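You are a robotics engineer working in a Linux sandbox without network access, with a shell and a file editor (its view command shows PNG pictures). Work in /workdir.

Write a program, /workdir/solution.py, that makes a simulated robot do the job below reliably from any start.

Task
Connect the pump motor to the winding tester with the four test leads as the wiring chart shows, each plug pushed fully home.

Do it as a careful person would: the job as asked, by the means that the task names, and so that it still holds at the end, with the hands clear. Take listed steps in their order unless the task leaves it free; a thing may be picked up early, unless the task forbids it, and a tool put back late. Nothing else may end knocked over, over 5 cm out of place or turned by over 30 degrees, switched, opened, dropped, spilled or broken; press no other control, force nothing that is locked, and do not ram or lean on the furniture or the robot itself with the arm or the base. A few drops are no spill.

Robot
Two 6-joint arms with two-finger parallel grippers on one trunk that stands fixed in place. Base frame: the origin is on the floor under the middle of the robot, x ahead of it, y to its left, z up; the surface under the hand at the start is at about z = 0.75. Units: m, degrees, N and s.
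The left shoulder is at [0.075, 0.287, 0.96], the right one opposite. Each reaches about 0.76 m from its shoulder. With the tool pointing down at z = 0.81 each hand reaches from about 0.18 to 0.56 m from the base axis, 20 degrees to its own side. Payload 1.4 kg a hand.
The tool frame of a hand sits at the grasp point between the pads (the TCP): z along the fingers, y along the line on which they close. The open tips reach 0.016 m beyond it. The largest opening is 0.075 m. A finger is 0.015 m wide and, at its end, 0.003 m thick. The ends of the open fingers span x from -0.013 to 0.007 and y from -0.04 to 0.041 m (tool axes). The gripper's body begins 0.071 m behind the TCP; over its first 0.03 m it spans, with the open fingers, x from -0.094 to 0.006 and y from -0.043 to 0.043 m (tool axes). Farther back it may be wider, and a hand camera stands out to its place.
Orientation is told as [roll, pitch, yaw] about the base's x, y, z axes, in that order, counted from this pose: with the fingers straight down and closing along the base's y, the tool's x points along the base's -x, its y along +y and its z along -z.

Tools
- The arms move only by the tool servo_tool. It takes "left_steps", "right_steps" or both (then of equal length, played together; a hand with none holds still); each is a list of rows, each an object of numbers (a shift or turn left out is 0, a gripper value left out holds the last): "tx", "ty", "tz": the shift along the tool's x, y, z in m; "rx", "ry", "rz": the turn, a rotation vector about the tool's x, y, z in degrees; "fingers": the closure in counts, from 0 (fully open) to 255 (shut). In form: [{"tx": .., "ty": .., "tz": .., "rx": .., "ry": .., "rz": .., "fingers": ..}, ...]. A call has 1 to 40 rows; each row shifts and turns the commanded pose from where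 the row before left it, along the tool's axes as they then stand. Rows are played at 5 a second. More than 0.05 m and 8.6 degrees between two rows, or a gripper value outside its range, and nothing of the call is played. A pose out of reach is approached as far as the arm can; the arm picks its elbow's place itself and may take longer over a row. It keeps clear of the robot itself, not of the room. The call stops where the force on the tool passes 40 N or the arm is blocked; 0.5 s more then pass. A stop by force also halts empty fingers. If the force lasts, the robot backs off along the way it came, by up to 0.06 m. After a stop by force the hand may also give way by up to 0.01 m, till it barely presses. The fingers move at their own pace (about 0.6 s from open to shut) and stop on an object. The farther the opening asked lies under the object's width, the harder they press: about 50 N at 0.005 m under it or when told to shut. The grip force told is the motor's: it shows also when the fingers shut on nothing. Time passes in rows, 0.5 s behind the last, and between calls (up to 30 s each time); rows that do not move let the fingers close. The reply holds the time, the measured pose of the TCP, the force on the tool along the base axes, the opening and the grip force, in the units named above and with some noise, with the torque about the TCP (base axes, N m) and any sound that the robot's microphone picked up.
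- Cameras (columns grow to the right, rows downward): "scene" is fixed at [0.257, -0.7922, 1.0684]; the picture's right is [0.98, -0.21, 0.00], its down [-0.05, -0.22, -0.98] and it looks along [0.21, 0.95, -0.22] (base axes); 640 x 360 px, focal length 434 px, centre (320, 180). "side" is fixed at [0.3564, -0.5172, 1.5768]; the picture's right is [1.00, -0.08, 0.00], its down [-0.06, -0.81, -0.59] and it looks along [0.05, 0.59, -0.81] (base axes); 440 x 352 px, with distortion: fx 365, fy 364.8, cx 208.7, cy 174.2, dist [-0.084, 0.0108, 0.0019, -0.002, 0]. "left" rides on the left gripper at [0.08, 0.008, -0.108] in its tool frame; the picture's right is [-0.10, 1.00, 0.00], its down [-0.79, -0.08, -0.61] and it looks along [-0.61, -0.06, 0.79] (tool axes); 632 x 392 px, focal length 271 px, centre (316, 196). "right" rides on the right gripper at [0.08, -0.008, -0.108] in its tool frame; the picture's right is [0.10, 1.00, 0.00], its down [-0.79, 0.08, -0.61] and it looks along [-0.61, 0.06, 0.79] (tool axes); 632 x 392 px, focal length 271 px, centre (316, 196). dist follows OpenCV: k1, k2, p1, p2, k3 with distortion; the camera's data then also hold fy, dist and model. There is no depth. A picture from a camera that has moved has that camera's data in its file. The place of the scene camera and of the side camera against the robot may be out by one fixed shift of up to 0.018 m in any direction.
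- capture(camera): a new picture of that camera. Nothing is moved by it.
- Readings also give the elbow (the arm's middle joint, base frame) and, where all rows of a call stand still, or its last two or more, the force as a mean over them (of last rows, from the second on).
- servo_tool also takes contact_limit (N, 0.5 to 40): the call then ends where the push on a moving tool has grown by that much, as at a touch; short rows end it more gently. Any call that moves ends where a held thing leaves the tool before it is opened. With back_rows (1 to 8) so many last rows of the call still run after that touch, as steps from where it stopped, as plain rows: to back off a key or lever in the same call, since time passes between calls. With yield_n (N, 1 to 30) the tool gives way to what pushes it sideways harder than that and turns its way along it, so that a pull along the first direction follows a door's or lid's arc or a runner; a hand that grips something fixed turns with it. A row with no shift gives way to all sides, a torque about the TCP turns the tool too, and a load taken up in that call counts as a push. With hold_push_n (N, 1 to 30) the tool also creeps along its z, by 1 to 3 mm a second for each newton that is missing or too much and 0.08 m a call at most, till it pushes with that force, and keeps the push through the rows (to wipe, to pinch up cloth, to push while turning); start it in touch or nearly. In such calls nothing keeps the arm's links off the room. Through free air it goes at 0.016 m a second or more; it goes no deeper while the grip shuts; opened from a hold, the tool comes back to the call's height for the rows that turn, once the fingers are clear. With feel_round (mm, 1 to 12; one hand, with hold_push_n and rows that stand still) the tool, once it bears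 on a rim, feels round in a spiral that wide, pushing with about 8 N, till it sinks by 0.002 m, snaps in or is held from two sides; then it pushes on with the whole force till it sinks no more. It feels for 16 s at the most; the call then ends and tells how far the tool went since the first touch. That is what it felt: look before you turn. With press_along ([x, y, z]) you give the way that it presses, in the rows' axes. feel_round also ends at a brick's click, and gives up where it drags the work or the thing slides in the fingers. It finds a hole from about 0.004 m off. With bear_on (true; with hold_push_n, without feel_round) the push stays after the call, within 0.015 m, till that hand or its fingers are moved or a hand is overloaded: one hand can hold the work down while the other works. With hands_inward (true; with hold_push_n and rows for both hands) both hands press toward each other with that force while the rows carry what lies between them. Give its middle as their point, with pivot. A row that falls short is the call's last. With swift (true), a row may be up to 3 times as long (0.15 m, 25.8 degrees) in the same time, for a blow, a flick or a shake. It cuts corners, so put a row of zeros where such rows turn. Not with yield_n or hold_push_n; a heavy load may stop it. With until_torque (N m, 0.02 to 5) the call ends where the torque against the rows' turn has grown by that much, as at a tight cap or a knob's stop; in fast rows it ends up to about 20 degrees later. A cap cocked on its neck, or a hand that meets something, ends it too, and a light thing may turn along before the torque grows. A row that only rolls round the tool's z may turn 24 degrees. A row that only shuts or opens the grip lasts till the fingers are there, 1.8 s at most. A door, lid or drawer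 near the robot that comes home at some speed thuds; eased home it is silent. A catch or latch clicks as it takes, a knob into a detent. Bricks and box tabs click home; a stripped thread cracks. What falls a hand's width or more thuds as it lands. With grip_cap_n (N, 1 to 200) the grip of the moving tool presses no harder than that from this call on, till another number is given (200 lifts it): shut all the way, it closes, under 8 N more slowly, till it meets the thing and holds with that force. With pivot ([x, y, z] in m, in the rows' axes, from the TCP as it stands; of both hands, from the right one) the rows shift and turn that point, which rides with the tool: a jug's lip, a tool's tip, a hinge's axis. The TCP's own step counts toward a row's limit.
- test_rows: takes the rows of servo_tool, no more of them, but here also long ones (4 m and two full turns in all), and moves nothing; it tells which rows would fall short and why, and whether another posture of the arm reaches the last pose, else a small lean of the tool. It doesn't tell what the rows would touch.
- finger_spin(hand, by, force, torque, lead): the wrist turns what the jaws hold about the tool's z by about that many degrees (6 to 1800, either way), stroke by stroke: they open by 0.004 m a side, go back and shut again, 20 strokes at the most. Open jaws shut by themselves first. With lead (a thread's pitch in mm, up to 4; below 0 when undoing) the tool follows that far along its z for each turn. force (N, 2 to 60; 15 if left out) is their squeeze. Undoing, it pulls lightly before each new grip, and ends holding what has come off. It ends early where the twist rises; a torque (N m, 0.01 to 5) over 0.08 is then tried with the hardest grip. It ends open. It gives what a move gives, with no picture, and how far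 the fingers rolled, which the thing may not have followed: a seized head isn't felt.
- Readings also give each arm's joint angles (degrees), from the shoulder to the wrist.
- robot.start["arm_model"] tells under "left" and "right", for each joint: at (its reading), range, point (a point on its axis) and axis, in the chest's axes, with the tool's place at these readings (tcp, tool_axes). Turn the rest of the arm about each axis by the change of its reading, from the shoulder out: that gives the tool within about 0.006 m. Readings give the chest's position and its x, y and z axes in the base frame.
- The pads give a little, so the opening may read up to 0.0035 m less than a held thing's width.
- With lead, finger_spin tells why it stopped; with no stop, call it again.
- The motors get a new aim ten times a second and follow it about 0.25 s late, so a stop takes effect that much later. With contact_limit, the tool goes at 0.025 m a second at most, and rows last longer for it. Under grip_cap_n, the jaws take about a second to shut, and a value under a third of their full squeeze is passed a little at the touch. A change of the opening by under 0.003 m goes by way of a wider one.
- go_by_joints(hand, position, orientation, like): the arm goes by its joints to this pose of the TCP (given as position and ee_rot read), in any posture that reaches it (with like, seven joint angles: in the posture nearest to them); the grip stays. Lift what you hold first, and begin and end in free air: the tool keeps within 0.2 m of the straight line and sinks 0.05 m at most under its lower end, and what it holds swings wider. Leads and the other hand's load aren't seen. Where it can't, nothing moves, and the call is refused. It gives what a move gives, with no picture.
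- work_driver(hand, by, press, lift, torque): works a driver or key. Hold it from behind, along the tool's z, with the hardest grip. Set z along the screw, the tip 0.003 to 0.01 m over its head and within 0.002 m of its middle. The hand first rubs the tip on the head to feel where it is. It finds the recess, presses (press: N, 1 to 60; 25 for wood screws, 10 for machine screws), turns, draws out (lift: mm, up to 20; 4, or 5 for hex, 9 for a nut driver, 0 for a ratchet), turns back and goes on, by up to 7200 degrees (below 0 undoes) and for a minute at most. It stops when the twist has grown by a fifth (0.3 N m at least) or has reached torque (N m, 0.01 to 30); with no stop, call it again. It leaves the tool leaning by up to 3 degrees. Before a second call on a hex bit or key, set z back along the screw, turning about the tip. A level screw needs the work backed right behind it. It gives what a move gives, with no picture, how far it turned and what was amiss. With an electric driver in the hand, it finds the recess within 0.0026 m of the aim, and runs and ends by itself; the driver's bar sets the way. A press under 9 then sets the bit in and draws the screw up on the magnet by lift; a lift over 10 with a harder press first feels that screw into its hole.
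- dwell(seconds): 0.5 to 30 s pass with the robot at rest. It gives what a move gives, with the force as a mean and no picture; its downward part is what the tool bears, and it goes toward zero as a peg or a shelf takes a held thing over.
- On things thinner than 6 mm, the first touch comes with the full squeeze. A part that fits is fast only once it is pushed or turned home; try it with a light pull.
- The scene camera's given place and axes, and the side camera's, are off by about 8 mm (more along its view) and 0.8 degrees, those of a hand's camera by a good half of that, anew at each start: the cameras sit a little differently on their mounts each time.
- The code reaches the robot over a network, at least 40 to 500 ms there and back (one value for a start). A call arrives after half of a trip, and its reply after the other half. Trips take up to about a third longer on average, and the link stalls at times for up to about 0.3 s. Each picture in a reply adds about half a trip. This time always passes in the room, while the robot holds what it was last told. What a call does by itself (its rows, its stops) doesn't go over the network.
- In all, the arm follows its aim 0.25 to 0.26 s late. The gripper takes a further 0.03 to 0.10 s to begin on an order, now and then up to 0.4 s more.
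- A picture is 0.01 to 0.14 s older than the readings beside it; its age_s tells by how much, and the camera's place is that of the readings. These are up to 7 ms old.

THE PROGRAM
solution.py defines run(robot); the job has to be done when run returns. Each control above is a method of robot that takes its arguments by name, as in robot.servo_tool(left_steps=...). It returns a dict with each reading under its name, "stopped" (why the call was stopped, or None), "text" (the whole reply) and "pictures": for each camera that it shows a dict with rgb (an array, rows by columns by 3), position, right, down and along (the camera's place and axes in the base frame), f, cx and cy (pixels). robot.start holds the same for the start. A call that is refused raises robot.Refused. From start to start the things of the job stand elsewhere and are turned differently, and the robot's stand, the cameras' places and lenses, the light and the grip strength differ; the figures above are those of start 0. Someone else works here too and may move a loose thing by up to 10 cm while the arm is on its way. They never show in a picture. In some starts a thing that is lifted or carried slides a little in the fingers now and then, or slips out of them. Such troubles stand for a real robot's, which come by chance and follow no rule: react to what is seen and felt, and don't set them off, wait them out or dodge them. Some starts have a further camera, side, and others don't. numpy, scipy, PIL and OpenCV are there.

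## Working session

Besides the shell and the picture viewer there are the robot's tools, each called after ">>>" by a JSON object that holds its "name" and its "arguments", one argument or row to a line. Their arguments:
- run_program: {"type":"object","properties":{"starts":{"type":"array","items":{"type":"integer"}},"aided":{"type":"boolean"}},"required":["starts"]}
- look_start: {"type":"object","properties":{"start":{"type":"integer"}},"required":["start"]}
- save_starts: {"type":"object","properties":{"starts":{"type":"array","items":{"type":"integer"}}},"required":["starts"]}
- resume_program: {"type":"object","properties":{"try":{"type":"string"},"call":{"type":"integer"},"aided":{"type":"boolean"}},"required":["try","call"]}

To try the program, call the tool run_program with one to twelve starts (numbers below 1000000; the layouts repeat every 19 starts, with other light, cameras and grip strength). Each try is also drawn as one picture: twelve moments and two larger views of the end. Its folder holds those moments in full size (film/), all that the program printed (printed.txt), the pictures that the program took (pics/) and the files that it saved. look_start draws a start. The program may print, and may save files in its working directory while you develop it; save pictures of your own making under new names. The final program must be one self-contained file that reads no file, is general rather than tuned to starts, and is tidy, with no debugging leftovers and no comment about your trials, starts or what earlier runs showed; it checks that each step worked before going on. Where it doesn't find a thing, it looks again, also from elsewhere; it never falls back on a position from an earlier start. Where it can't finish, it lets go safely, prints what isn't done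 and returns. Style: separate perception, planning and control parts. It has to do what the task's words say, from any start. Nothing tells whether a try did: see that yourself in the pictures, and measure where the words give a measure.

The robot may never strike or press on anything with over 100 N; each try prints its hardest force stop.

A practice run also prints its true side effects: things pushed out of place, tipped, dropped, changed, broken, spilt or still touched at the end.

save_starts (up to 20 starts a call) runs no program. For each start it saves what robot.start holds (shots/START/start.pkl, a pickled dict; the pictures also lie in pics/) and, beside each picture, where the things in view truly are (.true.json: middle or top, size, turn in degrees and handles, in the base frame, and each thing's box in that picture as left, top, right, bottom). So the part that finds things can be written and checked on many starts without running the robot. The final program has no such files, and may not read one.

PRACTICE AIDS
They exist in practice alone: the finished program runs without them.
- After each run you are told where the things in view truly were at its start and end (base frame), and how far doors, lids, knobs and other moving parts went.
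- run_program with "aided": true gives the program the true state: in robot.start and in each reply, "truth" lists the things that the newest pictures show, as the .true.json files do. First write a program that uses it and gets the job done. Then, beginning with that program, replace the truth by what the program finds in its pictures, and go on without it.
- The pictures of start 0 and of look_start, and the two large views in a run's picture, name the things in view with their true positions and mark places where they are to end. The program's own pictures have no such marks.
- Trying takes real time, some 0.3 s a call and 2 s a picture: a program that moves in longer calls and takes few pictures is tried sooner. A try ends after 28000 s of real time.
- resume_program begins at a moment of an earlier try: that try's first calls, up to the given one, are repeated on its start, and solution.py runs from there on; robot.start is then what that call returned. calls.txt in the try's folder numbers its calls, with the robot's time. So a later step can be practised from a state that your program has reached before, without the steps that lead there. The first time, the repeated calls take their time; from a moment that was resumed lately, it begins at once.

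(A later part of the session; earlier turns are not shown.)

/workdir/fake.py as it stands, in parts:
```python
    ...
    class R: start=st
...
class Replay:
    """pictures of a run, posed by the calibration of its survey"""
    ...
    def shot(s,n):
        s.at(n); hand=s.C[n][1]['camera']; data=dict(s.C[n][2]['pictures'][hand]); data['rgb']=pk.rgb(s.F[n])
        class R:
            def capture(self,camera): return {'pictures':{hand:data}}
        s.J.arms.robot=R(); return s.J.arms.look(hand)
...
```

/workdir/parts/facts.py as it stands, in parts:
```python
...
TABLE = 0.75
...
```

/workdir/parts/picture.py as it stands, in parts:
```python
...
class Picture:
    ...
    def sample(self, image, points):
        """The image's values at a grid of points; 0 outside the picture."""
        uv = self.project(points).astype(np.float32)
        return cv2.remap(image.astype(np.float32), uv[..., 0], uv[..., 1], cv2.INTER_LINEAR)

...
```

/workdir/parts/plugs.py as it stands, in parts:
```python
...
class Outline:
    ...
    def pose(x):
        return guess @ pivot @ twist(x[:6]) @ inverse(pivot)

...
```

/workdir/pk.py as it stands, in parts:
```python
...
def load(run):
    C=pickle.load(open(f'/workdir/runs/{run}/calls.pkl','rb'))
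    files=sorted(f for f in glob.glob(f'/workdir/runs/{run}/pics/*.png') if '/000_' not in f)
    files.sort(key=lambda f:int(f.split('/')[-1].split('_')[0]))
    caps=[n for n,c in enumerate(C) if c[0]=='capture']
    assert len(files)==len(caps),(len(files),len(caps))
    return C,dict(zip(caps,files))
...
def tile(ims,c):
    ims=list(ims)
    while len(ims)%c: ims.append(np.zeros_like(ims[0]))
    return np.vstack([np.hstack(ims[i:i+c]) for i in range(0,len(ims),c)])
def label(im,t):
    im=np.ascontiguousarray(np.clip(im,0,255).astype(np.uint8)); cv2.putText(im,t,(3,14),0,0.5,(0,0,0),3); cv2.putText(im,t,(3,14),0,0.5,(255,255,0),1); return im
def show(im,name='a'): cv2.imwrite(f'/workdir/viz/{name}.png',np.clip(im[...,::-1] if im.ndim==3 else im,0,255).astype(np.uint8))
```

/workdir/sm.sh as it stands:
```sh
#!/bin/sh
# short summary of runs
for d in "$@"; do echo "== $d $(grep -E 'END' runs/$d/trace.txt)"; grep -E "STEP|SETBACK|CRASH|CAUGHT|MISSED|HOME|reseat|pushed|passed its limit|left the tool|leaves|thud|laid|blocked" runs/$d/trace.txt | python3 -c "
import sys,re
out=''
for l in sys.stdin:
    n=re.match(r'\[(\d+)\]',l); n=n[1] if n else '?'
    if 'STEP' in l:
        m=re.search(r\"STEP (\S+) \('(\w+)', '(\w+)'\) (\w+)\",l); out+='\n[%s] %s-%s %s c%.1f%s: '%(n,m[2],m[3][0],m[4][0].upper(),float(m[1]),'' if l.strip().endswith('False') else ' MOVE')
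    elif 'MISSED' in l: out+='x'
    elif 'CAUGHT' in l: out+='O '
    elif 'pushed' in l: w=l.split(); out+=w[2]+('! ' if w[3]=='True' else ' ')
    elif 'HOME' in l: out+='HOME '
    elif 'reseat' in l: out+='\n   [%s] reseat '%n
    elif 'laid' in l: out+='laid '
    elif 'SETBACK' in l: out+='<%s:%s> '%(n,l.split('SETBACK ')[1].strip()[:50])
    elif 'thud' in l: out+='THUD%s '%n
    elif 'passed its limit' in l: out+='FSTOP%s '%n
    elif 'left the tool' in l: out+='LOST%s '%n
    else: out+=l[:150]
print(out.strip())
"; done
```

```bash
cd /workdir && cat parts/panel.py parts/calib.py; cat fake.py t51.py t46.py simflow.py; ls runs | tail -30; for d in runs/013_*; do ./sm.sh $(basename $d); done | cut -c1-170
```

```text
class Panel:
    """The printed socket plate of a device. Its frame lies in the middle of the row of sockets,
    x away from the robot, y to the left, z up."""

    CELL = 0.0005
    NEAR, FAR, HALF_WIDTH, BORDER = -0.040, 0.022, 0.088, 0.008
    DEPTH_SCALE = {"motor": 0.993, "tester": 0.985}

    def __init__(self, name):
        self.name = name
        x = np.arange(self.FAR + self.BORDER - self.CELL / 2, self.NEAR - self.BORDER, -self.CELL)[:, None]
        y = np.arange(self.HALF_WIDTH + self.BORDER - self.CELL / 2, -self.HALF_WIDTH - self.BORDER, -self.CELL)[None]
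        self.from_cells = np.array([[0, -self.CELL, x[0, 0]], [-self.CELL, 0, y[0, 0]], [0, 0, 1]])
        self.from_cells[0] *= self.DEPTH_SCALE[name]
        beyond = np.maximum(np.maximum(x - self.FAR, self.NEAR - x), np.abs(y) - self.HALF_WIDTH)
        ink = np.zeros(beyond.shape, np.float32)
        bits = np.unpackbits(np.frombuffer(zlib.decompress(base64.b64decode(LETTERING[name])), np.uint8))
        ink[98:132, 36:348] = bits.reshape(34, 312)
        for socket_y in SOCKET_Y:
            ink += 0.7 * np.clip((0.0023 - np.hypot(x, y - socket_y)) / self.CELL + 0.5, 0, 1)
        trusted = beyond < 0.004
        if name == "motor":
            trusted &= x < self.FAR - 0.003
        else:
            trusted &= x > self.NEAR + 0.002
        self.layers = np.dstack([ink, beyond > 0, trusted]).astype(np.float32)

    def search(self, picture, guess, reach, turns):
        """Slides the lettering over the picture, within `reach` of the guessed pose and at the given
        turns from it. Returns the best pose and its correlation."""
        cell = 0.0015
        template = blur(cv2.resize(self.layers[22:-20, 27:-27, 0], None, fx=1 / 3, fy=1 / 3,
                                   interpolation=cv2.INTER_AREA), 0.8)
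        middle = self.from_cells @ [26.5 + 1.5 * template.shape[1], 21.5 + 1.5 * template.shape[0], 1]
        pad = np.ceil(np.asarray(reach) / cell).astype(int)
        rows, cols = template.shape + 2 * pad
        x, y = np.meshgrid((rows - 1) / 2 - np.arange(rows), (cols - 1) / 2 - np.arange(cols), indexing="ij")
        grid = np.dstack([x * cell + middle[0], y * cell + middle[1], np.zeros_like(x)])
        grey = picture.rgb.min(2)
        best = (guess, 0.0)
        for degrees in turns:
            pose = guess @ frame(turn(Z, degrees), np.zeros(3))
            flat = picture.sample(grey, apply(pose, grid))
            paper = cv2.morphologyEx(flat, cv2.MORPH_CLOSE, np.ones((5, 5), np.uint8))
            ink = blur((paper - flat) / (paper + 60.0), 0.6)
            ink[::2, ::2] += 0.02
            score = cv2.matchTemplate(ink, template, cv2.TM_CCOEFF_NORMED)
            at = np.unravel_index(score.argmax(), score.shape)
            if score[at] > best[1]:
                best = (pose @ frame(np.eye(3), np.r_[(pad - at) * cell, 0.0]), float(score[at]))
        return best

    def render(self, picture, in_camera, origin, size):
        """The plate's layers as a window of the picture would show them."""
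        centre = (picture.centre - origin) * 2 + 0.5
        lens = np.array([[2 * picture.f, 0, centre[0]], [0, 2 * picture.f, centre[1]], [0, 0, 1]])
        warp = lens @ in_camera[:3, [0, 1, 3]] @ self.from_cells
        smooth = blur(self.layers, max(0.25 * np.linalg.norm(in_camera[:3, 3]) / picture.f / self.CELL, 0.4))
        fine = cv2.warpPerspective(smooth, warp, tuple(int(n) for n in 2 * size))
        return cv2.resize(fine, tuple(int(n) for n in size), interpolation=cv2.INTER_AREA)

    def slide(self, picture, pose, origin, marks, reach):
        """Turns the plate about the camera, by up to `reach` pixels, until its lettering covers the dark
        marks in a window of the picture."""
        ink = self.render(picture, pose, origin, np.array(marks.shape[::-1]))[..., 0]
        score = cv2.matchTemplate(np.pad(blur(marks, 0.8), reach), blur(ink, 0.8) - blur(ink, 4.0), cv2.TM_CCORR)
        shift = np.array(np.unravel_index(score.argmax(), score.shape))[::-1] - reach
        middle = origin + np.array(ndimage.center_of_mass(ink + 1e-6))[::-1]
        return twist(np.r_[np.zeros(3), np.cross(*unit(picture.rays([middle, middle + shift])))]) @ pose

    def align(self, picture, guess):
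        """Refines the plate's pose by comparing its rendering with the picture.
        Returns the pose in the camera's frame, its information matrix and the correlation, or None."""
        pose = start = inverse(picture.pose) @ guess
        outline = np.array([[x, y, 0] for x in (self.NEAR - 0.01, self.FAR + 0.01) for y in (-0.1, 0.1)])
        corners = picture.pixels(apply(pose, outline))
        origin = np.clip(corners.min(0) - 10, 0, picture.size).astype(int)
        end = np.clip(corners.max(0) + 10, 0, picture.size).astype(int)
        if (end - origin).min() < 24:
            return None
        window = np.s_[origin[1]:end[1], origin[0]:end[0]]
        rgb, per_mm = picture.rgb[window], 0.001 * picture.f / np.linalg.norm(pose[:3, 3])
        rays = picture.rays(np.dstack(np.meshgrid(np.arange(origin[0], end[0]), np.arange(origin[1], end[1]))))
        stroke = np.ones((2 * int(2.5 * per_mm) + 3,) * 2, np.uint8)
        paper = cv2.morphologyEx(blur(rgb.min(2), 0.7), cv2.MORPH_CLOSE, stroke)
        coloured = blur(rgb.min(2), 0.7) < 0.5 * blur(rgb.max(2), 0.7) - 8
        marks = (paper - blur(rgb.min(2), 0.7)) / (paper + 60.0) * (picture.free[window] & ~grow(coloured, 2))
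        pose = self.slide(picture, pose, origin, marks, int(3 + 8 * per_mm))
        steepness = np.clip(-2 * unit(pose[:3, 3]) @ pose[:3, 2], 0.4, 1.0)
        for sigma in (1.8 * per_mm * steepness, 1.0 * per_mm * steepness, 0.7, 0.7):
            layers = self.render(picture, pose, origin, end - origin)
            trusted = (layers[..., 2] > 0.5) & picture.free[window]
            inner = trusted & ~grow(layers[..., 1] > 0.2, sigma + 1.5)
            if inner.sum() < 300:
                return None
            hidden = inner & ((paper < 0.55 * np.percentile(paper[inner], 75)) | coloured)
            use = trusted & ~grow(hidden, 1.5 + 2 * per_mm) & ~(grow(hidden, 2 + 7 * per_mm) & ~inner)
            if (use & inner).sum() < 300:
                return None
            weight = use.astype(np.float32)[..., None]

            def local(image, width):
                return blur(image * weight, width) / (blur(weight, width) + 1e-4)

            wide = 5.0 * per_mm + sigma
            light = local(rgb.mean(2, keepdims=True), wide) + 10.0
            seen = ((local(rgb, sigma) - local(rgb, wide)) / light)[use]
            for _ in range(3):
                model = blur(self.render(picture, pose, origin, end - origin)[..., :2], 0.7)
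                slope_v, slope_u = np.gradient(model, axis=(0, 1))
                flow = self.flow(picture, pose, rays)
                stack = np.concatenate([model[..., None], slope_u[..., None] * flow[..., None, 0, :]
                                        + slope_v[..., None] * flow[..., None, 1, :]], -1)
                stack = stack.reshape(stack.shape[:2] + (14,)).astype(np.float32)
                stack = (local(stack, sigma) - local(stack, wide))[use].reshape(-1, 2, 7).astype(float)
                paints = np.linalg.lstsq(stack[..., 0], seen, rcond=None)[0]
                fitted = stack[..., 0] @ paints
                miss = seen - fitted
                spread = np.zeros(use.shape, np.float32)
                spread[use] = (miss ** 2).mean(1)
                spread = local(spread[..., None], 2.0 * per_mm)[use][:, 0]
                trust = 1.0 / (spread + 2.0 * np.median(spread) + 1e-5)
                jacobian = -np.einsum("nlk,lc->nck", stack[..., 1:], paints)
                weighted = jacobian * trust[:, None, None] / (30.0 * max(sigma, 1.0) ** 2)
                information = np.einsum("nck,ncj->kj", weighted, jacobian)
                prior = np.diag(1.0 / np.array([0.02, 0.02, 0.02, 0.06, 0.06, 0.06]) ** 2)
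                pull = np.einsum("nck,nc->k", weighted, miss) - prior @ untwist(inverse(start) @ pose)
                pose = pose @ twist(np.linalg.solve(information + prior, pull))
        ink, rim = stack[inner[use], :, 0].T
        shade = seen[inner[use]].mean(1)
        ink, shade = (v - rim * (rim @ v) / (rim @ rim + 1e-9) for v in (ink, shade))
        return (pose, information, -np.corrcoef(shade, ink)[0, 1]) if ink.std() > 0.02 else None

    @staticmethod
    def flow(picture, pose, rays):
        """How the plate's image moves (pixels) at each ray with a small twist of the plate."""
        depth = pose[:3, 3] @ pose[:3, 2] / np.minimum(rays @ pose[:3, 2], -0.02)
        points = (rays * depth[..., None] - pose[:3, 3]) @ pose[:3, :3]
        rows = (np.eye(3)[:2] - rays[..., :2, None] * Z) * (picture.f / depth)[..., None, None] @ pose[:3, :3]
        return np.concatenate([rows, np.cross(points[..., None, :], rows)], -1)


class Calibration:
    """Where the hands, their cameras and the two devices really are.

    Each arm has unknown joint offsets, a sag under the hand's weight, a shift of its readings and
    a seat of its camera. These and the devices' places are fitted to all that was seen."""

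    ARM_SPREAD = np.r_[[1.6] * 6, [2.0] * 6, [0.003] * 3, [0.0045] * 3, [0.008] * 3]
    ARM_MEAN = np.r_[[0.0] * 6, 0.0, 1.5, 2.8, 6.0, 11.5, 5.0, 0.0, 0.0, 0.006, [0.0] * 6]
    PLATE_NOISE = np.diag(np.array([0.0007, 0.001, 0.0007, 0.006, 0.01, 0.004]) ** 2)

    def __init__(self, kinematics, mounts):
        self.kinematics, self.mounts = kinematics, mounts
        self.arms = {hand: self.ARM_MEAN.copy() for hand in HANDS}
        self.places = {}
        self.plates = {hand: [] for hand in HANDS}
        self.tips = {}

    def true_joints(self, hand, q):
        return q + self.arms[hand][:6] + self.arms[hand][6:12] * self.kinematics[hand].levers(q)

    def tool(self, hand, q):
        """The tool's pose at these joint readings."""
        return shifted(self.kinematics[hand].forward(self.true_joints(hand, q)), self.arms[hand][12:15])

    def joints(self, hand, tool):
        """The joint readings at which the tool has this pose, and their distance from the limits."""
        q, margin = self.kinematics[hand].solve(shifted(tool, -self.arms[hand][12:15]))
        first = 2 * q - self.true_joints(hand, q)
        read = first + q - self.true_joints(hand, first)
        return read, np.minimum(margin + 2.0, self.kinematics[hand].margin(read))

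    def mount(self, hand):
        """The camera's pose in the tool's frame."""
        return self.mounts[hand] @ twist(self.arms[hand][15:])

    def device(self, name):
        return frame(turn(Z, np.degrees(self.places[name][3])), self.places[name][:3])

    def add_plate(self, hand, q, name, in_camera, information):
        if name not in self.places:
            pose = self.tool(hand, q) @ self.mount(hand) @ in_camera
            self.places[name] = np.r_[pose[:3, 3], np.radians(azimuth(pose[:3, 0]))]
        spread = np.linalg.inv(information + 100 * np.eye(6)) + self.PLATE_NOISE
        self.plates[hand].append((q, name, in_camera, np.linalg.inv(np.linalg.cholesky(spread))))

    def add_tips(self, hand, points, rays):
        """Points of the fingers were seen along these rays of the hand's camera."""
        self.tips[hand] = (points, rays)

    def fit(self):
        names, size = list(self.places), len(self.ARM_MEAN)

        def misses(x):
            self.arms = dict(zip(HANDS, x[:2 * size].reshape(2, -1)))
            self.places = dict(zip(names, x[2 * size:].reshape(-1, 4)))
            sure = [(self.arms[hand] - self.ARM_MEAN) / self.ARM_SPREAD for hand in HANDS]
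            sure.append([(self.places[name][2] - TABLE - PLATE_HEIGHT[name]) / 0.001 for name in names])
            sure = np.concatenate(sure)
            found = np.concatenate([part for hand in HANDS for part in self.misses(hand)] + [[]])
            return np.r_[sure, found], np.r_[np.ones(len(sure)), 1 / np.sqrt(1 + (found / 2) ** 2)]

        start = np.concatenate([self.arms[hand] for hand in HANDS] + [self.places[name] for name in names])
        steps = np.r_[self.ARM_SPREAD, self.ARM_SPREAD, [0.01] * 4 * len(names)] * 0.01
        misses(robust_fit(misses, start, steps, rounds=2))

    def misses(self, hand):
        if self.plates[hand]:
            q, names, in_camera, whiten = zip(*self.plates[hand])
            devices = {name: inverse(self.device(name)) for name in self.places}
            seen = self.tool(hand, np.array(q)) @ self.mount(hand) @ np.array(in_camera)
            yield np.einsum("nij,nj->ni", whiten, untwist(np.array([devices[n] for n in names]) @ seen)).ravel()
        if hand in self.tips:
            points, rays = self.tips[hand]
            seen = apply(inverse(self.mount(hand)), points)
            yield (seen[:, :2] / seen[:, 2:] - rays[:, :2]).ravel() / 0.002
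import os; os.environ['OMP_NUM_THREADS']='1'; os.environ['OPENBLAS_NUM_THREADS']='1'
import pickle,sys,numpy as np,time,json,glob
from solution import *
def setup(run='007_start0'):
    C=pickle.load(open(f'runs/{run}/calls.pkl','rb')); st=C[0][2]
    class R: start=st
    J=Job(R)
    line=[l for l in open(f'runs/{run}/trace.txt') if 'survey' in l][0]
    d=eval('['+line.split('survey ')[1].split("} [")[0].rstrip().rstrip('}').replace('} {','},{').replace('array','np.array')+'}]')
    J.calibration.places,J.calibration.arms=d
    return J


import pk,re
class Replay:
    """pictures of a run, posed by the calibration of its survey"""
    def __init__(s,run):
        s.run=run; s.J=setup(run); s.C,s.F=pk.load(run); s.L=open(f'runs/{run}/trace.txt').read().split('\n')
        P=s.J.calibration.places
        my=np.round(P['motor'][1]/0.05)*0.05; mx=np.round((P['motor'][0]-0.002)/0.05)*0.05+0.002
        s.true={'motor':np.array([mx,my,0.7978]),'tester':np.array([mx+0.0072,my-0.3,0.804])}
    def at(s,n):
        s.J.arms.reading=[c[2] for c in s.C[:n+1] if c[0]!='capture'][-1]
    def shot(s,n):
        s.at(n); hand=s.C[n][1]['camera']; data=dict(s.C[n][2]['pictures'][hand]); data['rgb']=pk.rgb(s.F[n])
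        class R:
            def capture(self,camera): return {'pictures':{hand:data}}
        s.J.arms.robot=R(); return s.J.arms.look(hand)
    def events(s):
        end=hand=None
        for l in s.L:
            m=re.match(r'\[(\d+)\] (\w+)',l)
            if not m: continue
            if m[2]=='STEP': end=eval(re.search(r"\('.*?'\)",l)[0]); hand='left' if ' left ' in l else 'right'
            yield int(m[1]),m[2],hand,end,l
    def truth(s,n,end):
        sock=s.true[end[1]]+[0,SOCKET_Y[SOCKETS[end[1]].index(WIRING[end[0]][end[1]])],0]
        T=[t for t in s.C[n][2].get('truth',[]) if t['name']==end[0]+' test plug']
        if not T: return None
        t=min(T,key=lambda t:np.linalg.norm(np.array(t['centre'])-sock)); return np.array(t['centre'])-sock,t['tilt'],t['yaw']


if __name__=='__main__':
    J=setup(); cal,room=J.calibration,J.room
    for h in HANDS:
        for p in J.SURVEY+J.WIDER_SURVEY+J.LOOKOUTS+[J.REST]:
            q,m=cal.joints(h,mirrored(h,*p)); print(h,p,q.round(),m.round(),np.round(room.clearances(h,q,0.075,(cal.joints(OTHER[h],mirrored(OTHER[h],*p))[0],0.075)),3))
    for my in (0.15,0.2,0.25):
        cal.places['motor'][1]=my; cal.places['tester'][1]=my-0.3; room.plugged=set()
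        for end in ENDS:
            for h in HANDS:
                t=time.time(); k,tw=plan_insertion(room,h,USUAL_HOLD,end); o=''
                if np.isfinite(k):
                    s=room.socket(*end); home=upright(USUAL_HOLD,s,tw); q=cal.joints(h,shifted(home,PIN*Z))[0]; w=OTHER[h]
                    v=plan_view(room,w,s,tw+110*SIDE[w],(q,HELD_GAP))
                    if v is not None:
                        e=(v@cal.mount(w))[:3,3]-s-0.015*Z; qw=cal.joints(w,v)[0]
                        r=room.route(w,cal.joints(w,mirrored(w,*J.REST))[0],qw,SHUT_GAP,(cal.joints(h,standoff(home))[0],HELD_GAP))
                        o=(np.linalg.norm(e).round(2),wrap(azimuth(e)-tw).round(),(90-angle_between(e,Z)).round(),v[:3,3].round(2),np.round(room.clearances(w,qw,SHUT_GAP,(q,HELD_GAP)),3),r and len(r))
                    else: o='NO VIEW'
                print(my,end,h,np.round(k,2),tw.round(),*o,round(time.time()-t,2))
            room.plugged.add(end)
import pk,glob,sys,cv2,numpy as np
ims=[]
for a in sys.argv[2:]:
    r,n=a.split(':'); run=glob.glob(f'runs/{sys.argv[1]}_start{r}')[0].split('/')[1]; C,F=pk.load(run)
    n=min(k for k in F if k>=int(n)); ims.append(pk.label(pk.rgb(F[n]),f'{r}:{n} {C[n][1]["camera"]}'))
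pk.show(pk.tile(ims,3))
"""montage of overlays nearest at or after given calls"""
import cv2,glob,sys,pk,numpy as np
ims=[]
for a in sys.argv[2:]:
    r,n=a.split(':'); r=glob.glob(f'runs/{sys.argv[1]}_start{r}')[0]
    fs=sorted((int(f.split('ov_')[1].split('_')[0]),f) for f in glob.glob(r+'/ov_*.jpg')); k,f=[x for x in fs if x[0]>=int(n)][0]; ims.append(pk.label(pk.rgb(f),f"{r.split('start')[1]}:{k}"))
w=max(i.shape[1] for i in ims); ims=[np.pad(i,((0,0),(0,w-i.shape[1]),(0,0))) for i in ims]
im=pk.tile(ims,3 if w>500 else 5); pk.show(cv2.resize(im,None,fx=0.75,fy=0.75,interpolation=cv2.INTER_AREA))
"""kinematic stand-in for the robot, to catch errors of flow"""
from fake import *
import solution as S
os.makedirs('/tmp/flow',exist_ok=True)
R=Replay('009_start1'); J=R.J; A=J.arms; st=R.C[0][2]
pic={h:dict(st['pictures'][h]) for h in HANDS}
os.chdir('/tmp/flow')
class Fake:
    class Refused(Exception): pass
    def __init__(s):
        s.pose={h:reported_pose(st,h) for h in HANDS}; s.gap={h:0.075 for h in HANDS}; s.t=0; s.start=st
    def servo_tool(s,**k):
        heard=None
        for h in HANDS:
            rows=k.get(h+'_steps',[]); assert len(rows)<=40
            for r in rows:
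                v=np.array([r.get(a,0) for a in ('tx','ty','tz','rx','ry','rz')])
                assert np.linalg.norm(v[:3])<=0.05 and np.linalg.norm(v[3:])<=8.6,v
                s.pose[h]=s.pose[h]@twist(v*np.r_[[1]*3,[np.pi/180]*3])
                if 'fingers' in r: s.gap[h]=0.0135 if r['fingers']==255 else 0.075*(1-r['fingers']/255)
        s.t+=0.8+0.2*max(len(k.get(h+'_steps',[])) for h in HANDS)
        out={'stopped':None,'clock':round(s.t,1),'text':''}
        for h in HANDS:
            p=s.pose[h]
            if s.pushing==h: p=s.keep; out['heard']='snap' if s.force>12 else ''
            out.update({h+'_position':p[:3,3].round(4).tolist(),h+'_ee_rot':Rotation.from_matrix(p[:3,:3]@np.diag([-1,1,-1])).as_euler('xyz',degrees=True).tolist(),h+'_finger_gap':s.gap[h],h+'_finger_force':50,h+'_wrist_force':[0,0,0]})
        return out
    pushing=None
    def capture(s,camera): return {'pictures':{camera:pic[camera]}}
F=Fake(); A.robot=Spy(F); A.reading=st
op=A.push
def push(hand,*a):
    F.force=a[-1]; F.pushing=hand if a[-1] else None; F.keep=reported_pose(A.reading,hand); r=op(hand,*a); F.pushing=None
    trace('cmd offset',1000*(F.pose[hand]-F.keep)[:3,3]); return r
A.push=push
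plugs={c:[lying_plug(np.array([0.36+0.06*j,0.12-0.08*i,LYING]),a) for j,a in enumerate((10,150))] for i,c in enumerate(WIRING)}
J.read_table=lambda pics: Layout(plugs,{c:np.zeros((0,2)) for c in WIRING})
J.calibration.fit=lambda:None
J.find_again=lambda h,c,p:p
of=S.fit_held_plug; n=[0]
def fh(pics,c,g,w):
    n[0]+=1
    if n[0]==1: of(pics,c,g,w)
    return (shifted(g,0.012*Z) if n[0]==3 else g),np.ones((2,2))
S.fit_held_plug=fh
S.fit_plug=lambda pics,c,g,sp:(g,np.ones((len(pics),2)))
op2=J.pick
def pick(step):
    op2(step); c=step.end[0]
    plugs[c][:]=[p for p in plugs[c] if p is not step.plug]+([step.spot] if step.spot is not None else [])
J.pick=pick
t=time.time(); J.work(); J.withdraw(); print(len(J.home),F.t,time.time()-t)
J.reseat(ENDS[3]); print('ok')
009_start0
009_start1
009_start2
009_start3
010_start0
011_start3
012_start100
012_start101
012_start102
012_start103
012_start104
012_start105
012_start106
012_start107
012_start108
012_start109
012_start110
012_start111
013_start112
013_start113
013_start114
013_start115
013_start116
013_start117
013_start118
013_start119
013_start120
013_start121
013_start122
013_start123
== 013_start112 [345] END 1216.8413 65.7247
[23] red-m L c3.0: 11 O 17 23! HOME 
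[61] red-t L c3.6: 11 O 17! HOME 
[97] yellow-m L c0.5: 11 x11 O 17! HOME 
[143] yellow-t R c2.0: 11 x11 O 17! HOME 
[187] blue-t R c1.0: 11 O 17! HOME 
[223] blue-m R c0.6: THUD232 <232:the hand was stopped on its way> 
[236] blue-m R c5.1: 11 O 17! HOME 
[272] green-t R c0.9: 11 O 17! HOME 
[307] green-m R c0.0: 11 O 17! HOME
== 013_start113 [356] END 1181.7512 75.9095
[23] red-m L c1.5: 11 O 17! HOME 
[59] red-t L c3.0: 11 O 17! HOME 
[94] yellow-m L c0.0: 11 O 17! HOME 
[130] yellow-t L c3.4: 11 O 17! HOME 
[165] blue-t R c0.0: 11 O 17! HOME 
[200] blue-m R c1.8: 11 O 17! HOME 
[235] green-t R c1.6: <240:a finger came down on something> 
[244] green-t R c6.6: <249:a finger came down on something> 
[253] green-t R c3.8 MOVE: laid 
[268] green-m R c2.1: 11 O 17! HOME 
[302] green-t L c11.6 MOVE: laid 
[318] green-t R c3.3: 11 O 17! HOME
== 013_start114 [343] END 1187.8637 66.9271
[23] red-m L c2.6: 11 O 17! HOME 
[59] red-t L c0.0: 11 O 17! HOME 
[94] yellow-m L c0.0: 11 O 17! HOME 
[130] yellow-t L c3.3: 11 O 17! HOME 
[166] blue-t R c0.0: 11 O 17! HOME 
[202] blue-m R c7.8 MOVE: laid 
[217] blue-m L c0.7: 11 O 17! HOME 
[250] green-t L c0.7: 11 O 17! HOME 
[285] green-m R c4.0 MOVE: laid 
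[301] green-m L c0.4: 11 O 17! HOME
== 013_start115 [311] END 1141.4653 65.9608
[23] red-m R c2.5: 11 O 17! HOME 
[60] red-t L c0.0: 11 O 17! HOME 
[96] yellow-m L c0.0: 11 O 17! HOME 
[132] yellow-t L c0.3: 11 O 17! HOME 
[167] blue-t R c1.3: 11 O 17! HOME 
[202] blue-m R c0.9: 11 O 17! HOME 
[238] green-t R c0.0: 11 O 17! HOME 
[273] green-m R c0.5: 11 O 17! HOME
== 013_start116 [331] END 1104.2688 62.5455
[23] red-m L c0.4: 11 x11 O 17! HOME 
[66] red-t L c0.0: 11 O 17! HOME 
[101] yellow-m L c0.0: 11 O 17! HOME 
[136] yellow-t L c4.2 MOVE: laid 
[152] yellow-t L c5.1: 11 O 17! HOME 
[188] blue-t R c0.0: 11 O 17 23! HOME 
[223] blue-m R c0.2: 11 O 17! HOME 
[258] green-t R c0.0: 11 O 17! HOME 
[292] green-m R c1.9: 11 O 17! HOME
== 013_start117 [383] END 1203.6034 67.5232
[23] red-m R c5.9 MOVE: laid 
[38] red-m R c0.4: 11 O 17! HOME 
[73] red-t R c0.9: 11 O 17 23! HOME 
[110] yellow-m R c0.2: 11 O 17! HOME 
[145] yellow-t L c1.3: 11 O 17! HOME 
[180] blue-t R c0.0: 11 x11 x11 O 17! HOME 
[237] blue-m R c4.2 MOVE: laid 
[253] blue-m L c3.1: 11 O 17 23! HOME 
[289] green-t R c1.3: 11 O 17! HOME 
[327] green-m R c7.2 MOVE: laid 
[344] green-m R c0.7: 11 O 17! HOME
== 013_start118 [364] END 1262.0596 70.2605
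[23] red-m R c3.1: 11 O 17! HOME 
[59] red-t L c3.8: 11 O 17! HOME 
[94] yellow-m L c0.4: 11 O 17! HOME 
[127] yellow-t R c2.6: 11 O 17 23! HOME 
[163] blue-t R c0.0: 11 O 17 23! HOME 
[200] blue-m R c0.0: 11 O 17! HOME 
[235] green-t R c0.0: 11 O 17! HOME 
[268] green-m R c2.5: 11 x11 x11 x11 O 17 23 28 x11 x11 O 17! HOME
== 013_start119 [415] END 1549.4324 93.4585
[23] red-m L c3.0: 11 O 17! HOME 
[59] red-t L c3.0: 11 O 17! HOME 
[93] yellow-m L c6.8 MOVE: laid 
[108] yellow-m L c2.5: 11 O 17 23 28! HOME 
[145] yellow-t L c3.0: <148:the plug has been moved> 
[152] yellow-t L c6.8 MOVE: LOST162 laid 
[168] yellow-t L c4.3: <171:the plug has been moved> 
[175] blue-t R c0.5: 11 O 17! HOME 
[211] blue-m L c7.2 MOVE: laid 
[229] blue-m L c0.2: 11 O 17! HOME 
[262] green-t L c1.7: 11 O 17! HOME 
[297] green-m L c5.3: <311:the plug has slid in the fingers> <313:the hand fell short> laid 
[323] yellow-t L c6.3: <326:the plug has been moved> 
[330] yellow-t L c8.3: <333:the plug has been moved> 
[337] yellow-t L c9.1 MOVE: laid 
[355] yellow-t L c4.6: 11 O 17! HOME 
[390] green-m L c9.4 MOVE: <396:a finger came down on something>
== 013_start120 [666] END 2533.4513 144.6421
[23] red-m L c3.2: 11 x11 O 17 23! HOME 
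[70] red-t L c1.5: 11 O 17! HOME 
[106] yellow-m R c4.6: <122:the plug has slid in the fingers> laid 
[131] yellow-m R c1.4: <139:the grip is not on the plug> 
[144] yellow-m R c3.4: <151:the grip is not on the plug> 
[156] yellow-t R c5.3: 11 x11 x11 x11 x11 x11 x11 x11 x11 x<263:the pin does not find its hole> laid 
[272] yellow-t R c1.0: 11 x11 O 17 23 [306]   servo ['right'] 3  t 430.6 [([0.4941, -0.2173, 0.8432], [-5.6, -1.6, 8.5], 0.0137)] stopped in row 3 (right hand): the arm w
   [321] reseat 11 17! HOME 
[339] blue-t R c0.0: 11 O 17! HOME 
[375] blue-m R c0.0: 11 O 17! HOME 
[410] green-t R c0.0: 11 x11 O 17! HOME 
[456] green-m R c0.0: 11 O 17! HOME 
[490] yellow-m R c7.2: 11 x11 x11 x11 x11 x<558:the plug has slid in the fingers> laid 
[568] yellow-m R c6.8 MOVE: laid 
[584] yellow-m L c5.0 MOVE: <587:the plug has been moved> 
[591] yellow-m R c10.3 MOVE: <594:a pose is out of reach> 
[598] yellow-m L c11.9 MOVE: laid 
[615] yellow-m L c4.8: <622:the grip is not on the plug> 
[627] yellow-m L c6.6: 11 O 17 23 28! HOME
== 013_start121 [384] END 1241.4939 85.5509
[23] red-m L c0.4: 11 O 17! HOME 
[57] red-t L c3.0: <75:the plug has slid in the fingers> laid 
[84] red-t R c2.0: 11 O 17! HOME 
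[117] yellow-m L c0.0: 11 O 17 23! HOME 
[153] yellow-t L c2.5: 11 x11 O 17! HOME 
[199] blue-t R c0.0: 11 O 17! HOME 
[233] blue-m R c6.5 MOVE: laid 
[249] blue-m L c0.2: 11 x11 x11 x11 x11 x11 O 17! HOME 
[336] green-t R c5.7: 11 O 17! HOME
== 013_start122 [574] END 2558.8479 176.9943
[23] red-m L c0.9: 11 x11 O 17 23 28 <69:the plug has not snapped home> 
   [75] reseat 11! 17 23 FSTOP82 28 HOME 
[94] red-t L c2.9: 11 O 17! HOME 
[131] yellow-m L c4.8: <134:the plug is not where it was> 
[138] yellow-m L c6.8: <141:the plug is not where it was> 
[145] yellow-m L c7.3 MOVE: laid 
[162] yellow-t R c3.0: 11 x11 x11 x11 O 17! HOME 
[226] blue-t R c0.0: 11 O 17! HOME 
[261] blue-m R c0.1: 11 O 17! HOME 
[296] green-t R c0.0: 11 O 17! HOME 
[331] green-m R c2.2: 11 O 17! HOME 
[378] yellow-m R c5.2: 11 x11 x<418:the plug has slid in the fingers> <420:the hand fell short> laid 
[428] yellow-m R c8.4 MOVE: laid 
[450] yellow-m L c10.1 MOVE: <453:the plug has been moved> 
[457] yellow-m R c11.4 MOVE: <460:the plug has been moved> 
[470] yellow-m L c14.2 MOVE: <473:the plug has been moved> 
[483] yellow-m R c15.4 MOVE: <486:the plug has been moved> 
[496] yellow-m L c18.1 MOVE: <499:the plug is not where it was> 
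[503] yellow-m R c19.5 MOVE: <506:the plug has been moved> 
[510] yellow-m L c22.2 MOVE: <520:the hand fell short> <521:the hand fell short> laid 
[531] yellow-m L c2.4: 11 O 17 23! HOME
== 013_start123 [392] END 1312.9046 73.3791
[23] red-m L c0.0: 11 x11 O 17 23! HOME 
[70] red-t L c1.5: 11 O 17! HOME 
[106] yellow-m L c0.1: 11 x11 O 17! HOME 
[152] yellow-t L c1.3: 11 O 17! HOME 
[186] blue-t R c0.7: <204:the plug has slid in the fingers> laid 
[213] blue-t R c1.0: 11 O 17! HOME 
[248] blue-m L c1.6: 11 O 17 23! HOME 
[285] green-t R c0.3: 11 O 17! HOME 
[318] green-m R c7.6 MOVE: laid 
[333] green-m L c4.5 MOVE: laid 
[350] green-m L c0.1: 11 O 17! HOME
```

```bash
cd /workdir && ls shots/0 shots/0/pics; python3 - <<'E'
import json,glob
import numpy as np
for s in range(19):
    f=sorted(glob.glob(f'shots/{s}/pics/*.true.json'))
    T={}
    for x in f:
        d=json.load(open(x))
        d=d if isinstance(d,list) else d.get('things',d)
        for t in d:
            T[(t['name'],tuple(t.get('centre',t.get('top',[0]))))]=t
    o=''
    for (n,c),t in sorted(T.items()):
        if 'plug' in n: o+=' %s(%.2f,%.2f)'%(n[0],c[0],c[1])
        elif 'motor' in n and 'socket' not in n: o+=' [%s %.2f %.2f]'%(n[:10],c[0],c[1])
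    print(s,o[:230])
E
cat pk.py
```

```text
shots/0:
pics
start.pkl

shots/0/pics:
000_left.json
000_left.png
000_left.true.json
000_right.json
000_right.png
000_right.true.json
000_scene.json
000_scene.png
000_scene.true.json
000_side.json
000_side.png
000_side.true.json
0  b(0.31,-0.13) b(0.35,-0.13) g(0.40,-0.02) g(0.44,-0.04) r(0.31,0.05) r(0.35,0.06) y(0.42,0.09) y(0.46,0.09)
1  b(0.27,-0.03) b(0.32,-0.04) g(0.30,-0.18) g(0.35,-0.18) r(0.27,0.05) r(0.31,0.07) y(0.37,0.11) y(0.41,0.11)
2  b(0.32,-0.11) b(0.36,-0.11) g(0.40,-0.15) g(0.44,-0.14) r(0.32,0.04) r(0.36,0.04) y(0.40,-0.01) y(0.44,-0.02)
3  b(0.32,-0.10) b(0.36,-0.09) g(0.42,-0.20) g(0.47,-0.19) r(0.46,-0.01) r(0.50,-0.03) y(0.31,-0.02) y(0.35,-0.00)
4  b(0.32,-0.23) b(0.36,-0.23) g(0.42,-0.21) g(0.46,-0.20) r(0.31,-0.07) r(0.35,-0.07) y(0.41,-0.06) y(0.46,-0.05)
5  b(0.43,-0.06) b(0.47,-0.06) g(0.40,0.01) g(0.44,0.01) r(0.31,0.14) r(0.35,0.14) y(0.39,0.10) y(0.44,0.11)
6  b(0.27,-0.12) b(0.31,-0.12) g(0.36,-0.14) g(0.41,-0.14) r(0.28,-0.02) r(0.32,-0.03) y(0.36,-0.04) y(0.41,-0.04)
7  b(0.32,-0.13) b(0.37,-0.12) g(0.44,0.03) g(0.48,0.05) r(0.32,0.05) r(0.36,0.06) y(0.39,0.16) y(0.43,0.16)
8  b(0.26,-0.12) b(0.31,-0.11) g(0.36,-0.24) g(0.40,-0.25) r(0.27,-0.03) r(0.31,-0.04) y(0.37,-0.02) y(0.41,0.00)
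9  b(0.41,0.05) b(0.46,0.05) g(0.43,-0.07) g(0.47,-0.06) r(0.33,0.12) r(0.37,0.11) y(0.41,0.14) y(0.46,0.14)
10  b(0.37,-0.21) b(0.41,-0.20) g(0.43,-0.12) g(0.47,-0.13) r(0.32,0.03) r(0.36,0.02) y(0.32,-0.08) y(0.36,-0.11)
11  b(0.32,-0.03) b(0.36,-0.03) g(0.44,-0.03) g(0.47,-0.01) r(0.32,0.09) r(0.36,0.09) y(0.40,0.12) y(0.44,0.11)
12  b(0.32,-0.07) b(0.35,-0.09) g(0.43,0.08) g(0.47,0.10) r(0.32,0.22) r(0.36,0.21) y(0.33,0.11) y(0.36,0.14)
13  b(0.32,-0.12) b(0.36,-0.11) g(0.42,-0.26) g(0.46,-0.25) r(0.31,-0.01) r(0.35,-0.01) y(0.40,-0.05) y(0.45,-0.05)
14  b(0.32,0.03) b(0.36,0.02) g(0.43,-0.03) g(0.47,-0.03) r(0.38,0.10) r(0.42,0.10) y(0.39,0.18) y(0.44,0.17)
15  b(0.33,-0.10) b(0.37,-0.10) g(0.42,-0.07) g(0.46,-0.05) r(0.35,0.06) r(0.39,0.05) y(0.39,0.15) y(0.44,0.15)
16  b(0.33,-0.15) b(0.37,-0.14) g(0.42,-0.15) g(0.46,-0.15) r(0.32,0.07) r(0.36,0.05) y(0.41,0.05) y(0.45,0.07)
17  b(0.33,-0.18) b(0.37,-0.20) g(0.41,-0.07) g(0.45,-0.08) r(0.32,0.02) r(0.36,0.00) y(0.32,-0.07) y(0.36,-0.08)
18  b(0.27,-0.12) b(0.31,-0.12) g(0.38,-0.14) g(0.42,-0.12) r(0.27,0.02) r(0.31,-0.00) y(0.35,0.06) y(0.39,0.06)
import pickle,glob,re,numpy as np,cv2,json
def load(run):
    C=pickle.load(open(f'/workdir/runs/{run}/calls.pkl','rb'))
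    files=sorted(f for f in glob.glob(f'/workdir/runs/{run}/pics/*.png') if '/000_' not in f)
    files.sort(key=lambda f:int(f.split('/')[-1].split('_')[0]))
    caps=[n for n,c in enumerate(C) if c[0]=='capture']
    assert len(files)==len(caps),(len(files),len(caps))
    return C,dict(zip(caps,files))
def rgb(f): return cv2.imread(f)[...,::-1]
def tile(ims,c):
    ims=list(ims)
    while len(ims)%c: ims.append(np.zeros_like(ims[0]))
    return np.vstack([np.hstack(ims[i:i+c]) for i in range(0,len(ims),c)])
def label(im,t):
    im=np.ascontiguousarray(np.clip(im,0,255).astype(np.uint8)); cv2.putText(im,t,(3,14),0,0.5,(0,0,0),3); cv2.putText(im,t,(3,14),0,0.5,(255,255,0),1); return im
def show(im,name='a'): cv2.imwrite(f'/workdir/viz/{name}.png',np.clip(im[...,::-1] if im.ndim==3 else im,0,255).astype(np.uint8))
```

```bash
cd /workdir && cat > t52.py <<'E'
"""top-down mosaics of the table from the first lookout of each run"""
from fake import *
import sys
def topdown(pics,z=TABLE+0.003,cell=0.0015):
    x,y=np.meshgrid(np.arange(0.62,0.17,-cell),np.arange(0.5,-0.5,-cell),indexing='ij')
    P=np.dstack([x,y,np.full_like(x,z)])
    acc=np.zeros(x.shape+(3,)); W=np.zeros(x.shape)
    for p in pics:
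        w=p.sample(p.free,P)/np.linalg.norm(P-p.pose[:3,3],axis=-1)**8
        w*=((P-p.pose[:3,3])@p.pose[:3,2]>0.02)
        im=p.sample(p.rgb,P); take=w>W; acc[take]=im[take]; W=np.maximum(W,w)
    return acc
if __name__=='__main__':
    ims=[]
    for a in sys.argv[2:]:
        r,n=a.split(':'); run=glob.glob(f'runs/{sys.argv[1]}_start{r}')[0].split('/')[1]; R=Replay(run)
        ks=[k for k in sorted(R.F) if k>=int(n)][:2]
        im=topdown([R.shot(k) for k in ks]); ims.append(pk.label(im,f'{r} L{int(r)%19} :{ks[0]}'))
    pk.show(pk.tile(ims,3))
E
python3 t52.py 013 112:22 113:22 114:22 115:22 116:22 117:22 118:22 119:22 120:22 121:22 122:22 123:22
```

```text
(no output)
```

View /workdir/viz/a.png

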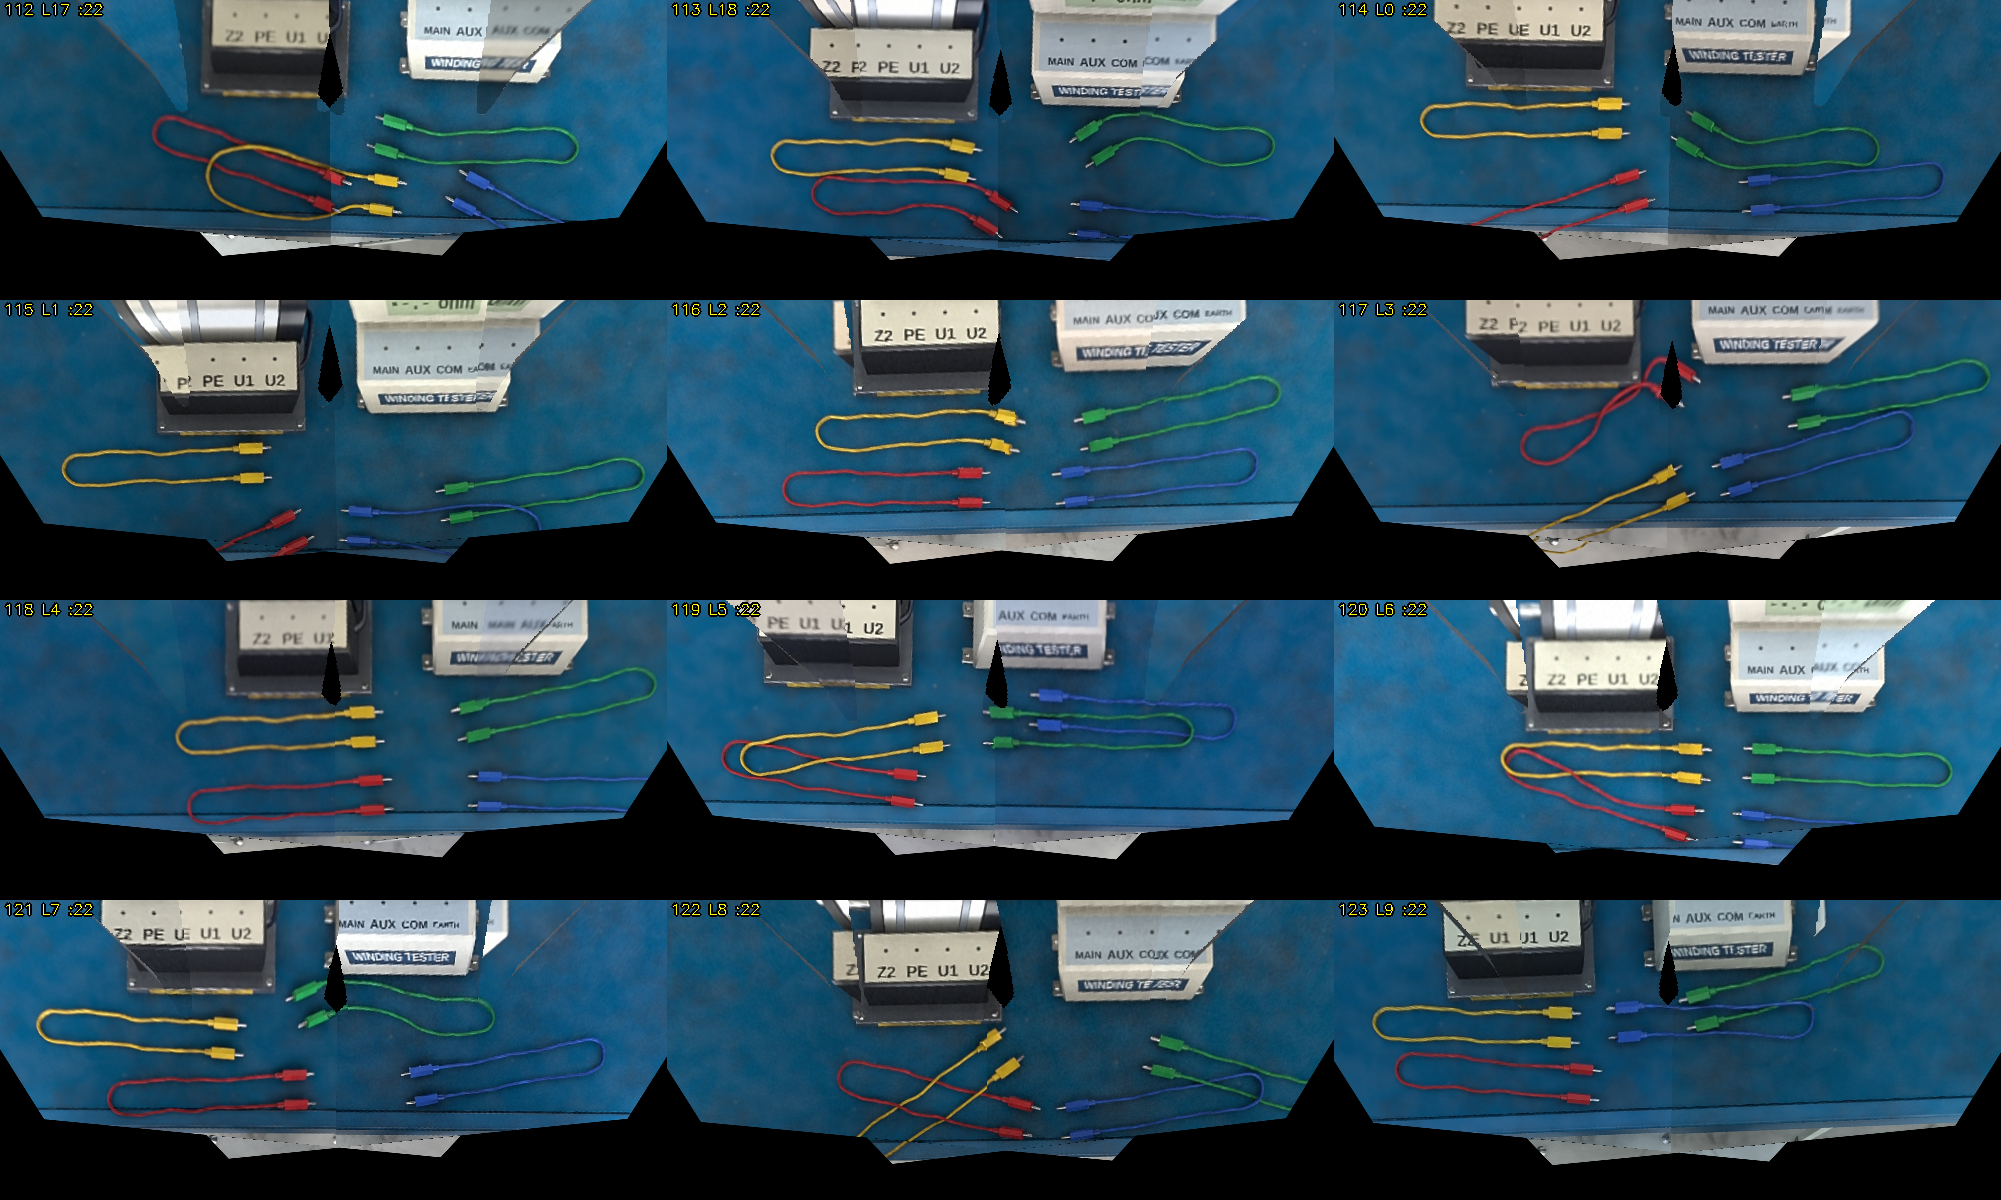

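```bash
cd /workdir && python3 t52.py 013 112:96 113:93 114:93 115:95 116:100 117:109 118:93 119:92 120:105 121:116 122:130 123:105 && cp viz/a.png viz/b.png; python3 t52.py 013 112:271 113:234 114:249 115:237 116:257 117:288 118:234 119:261 120:409 121:335 122:295 123:284
```

```text
(no output)
```

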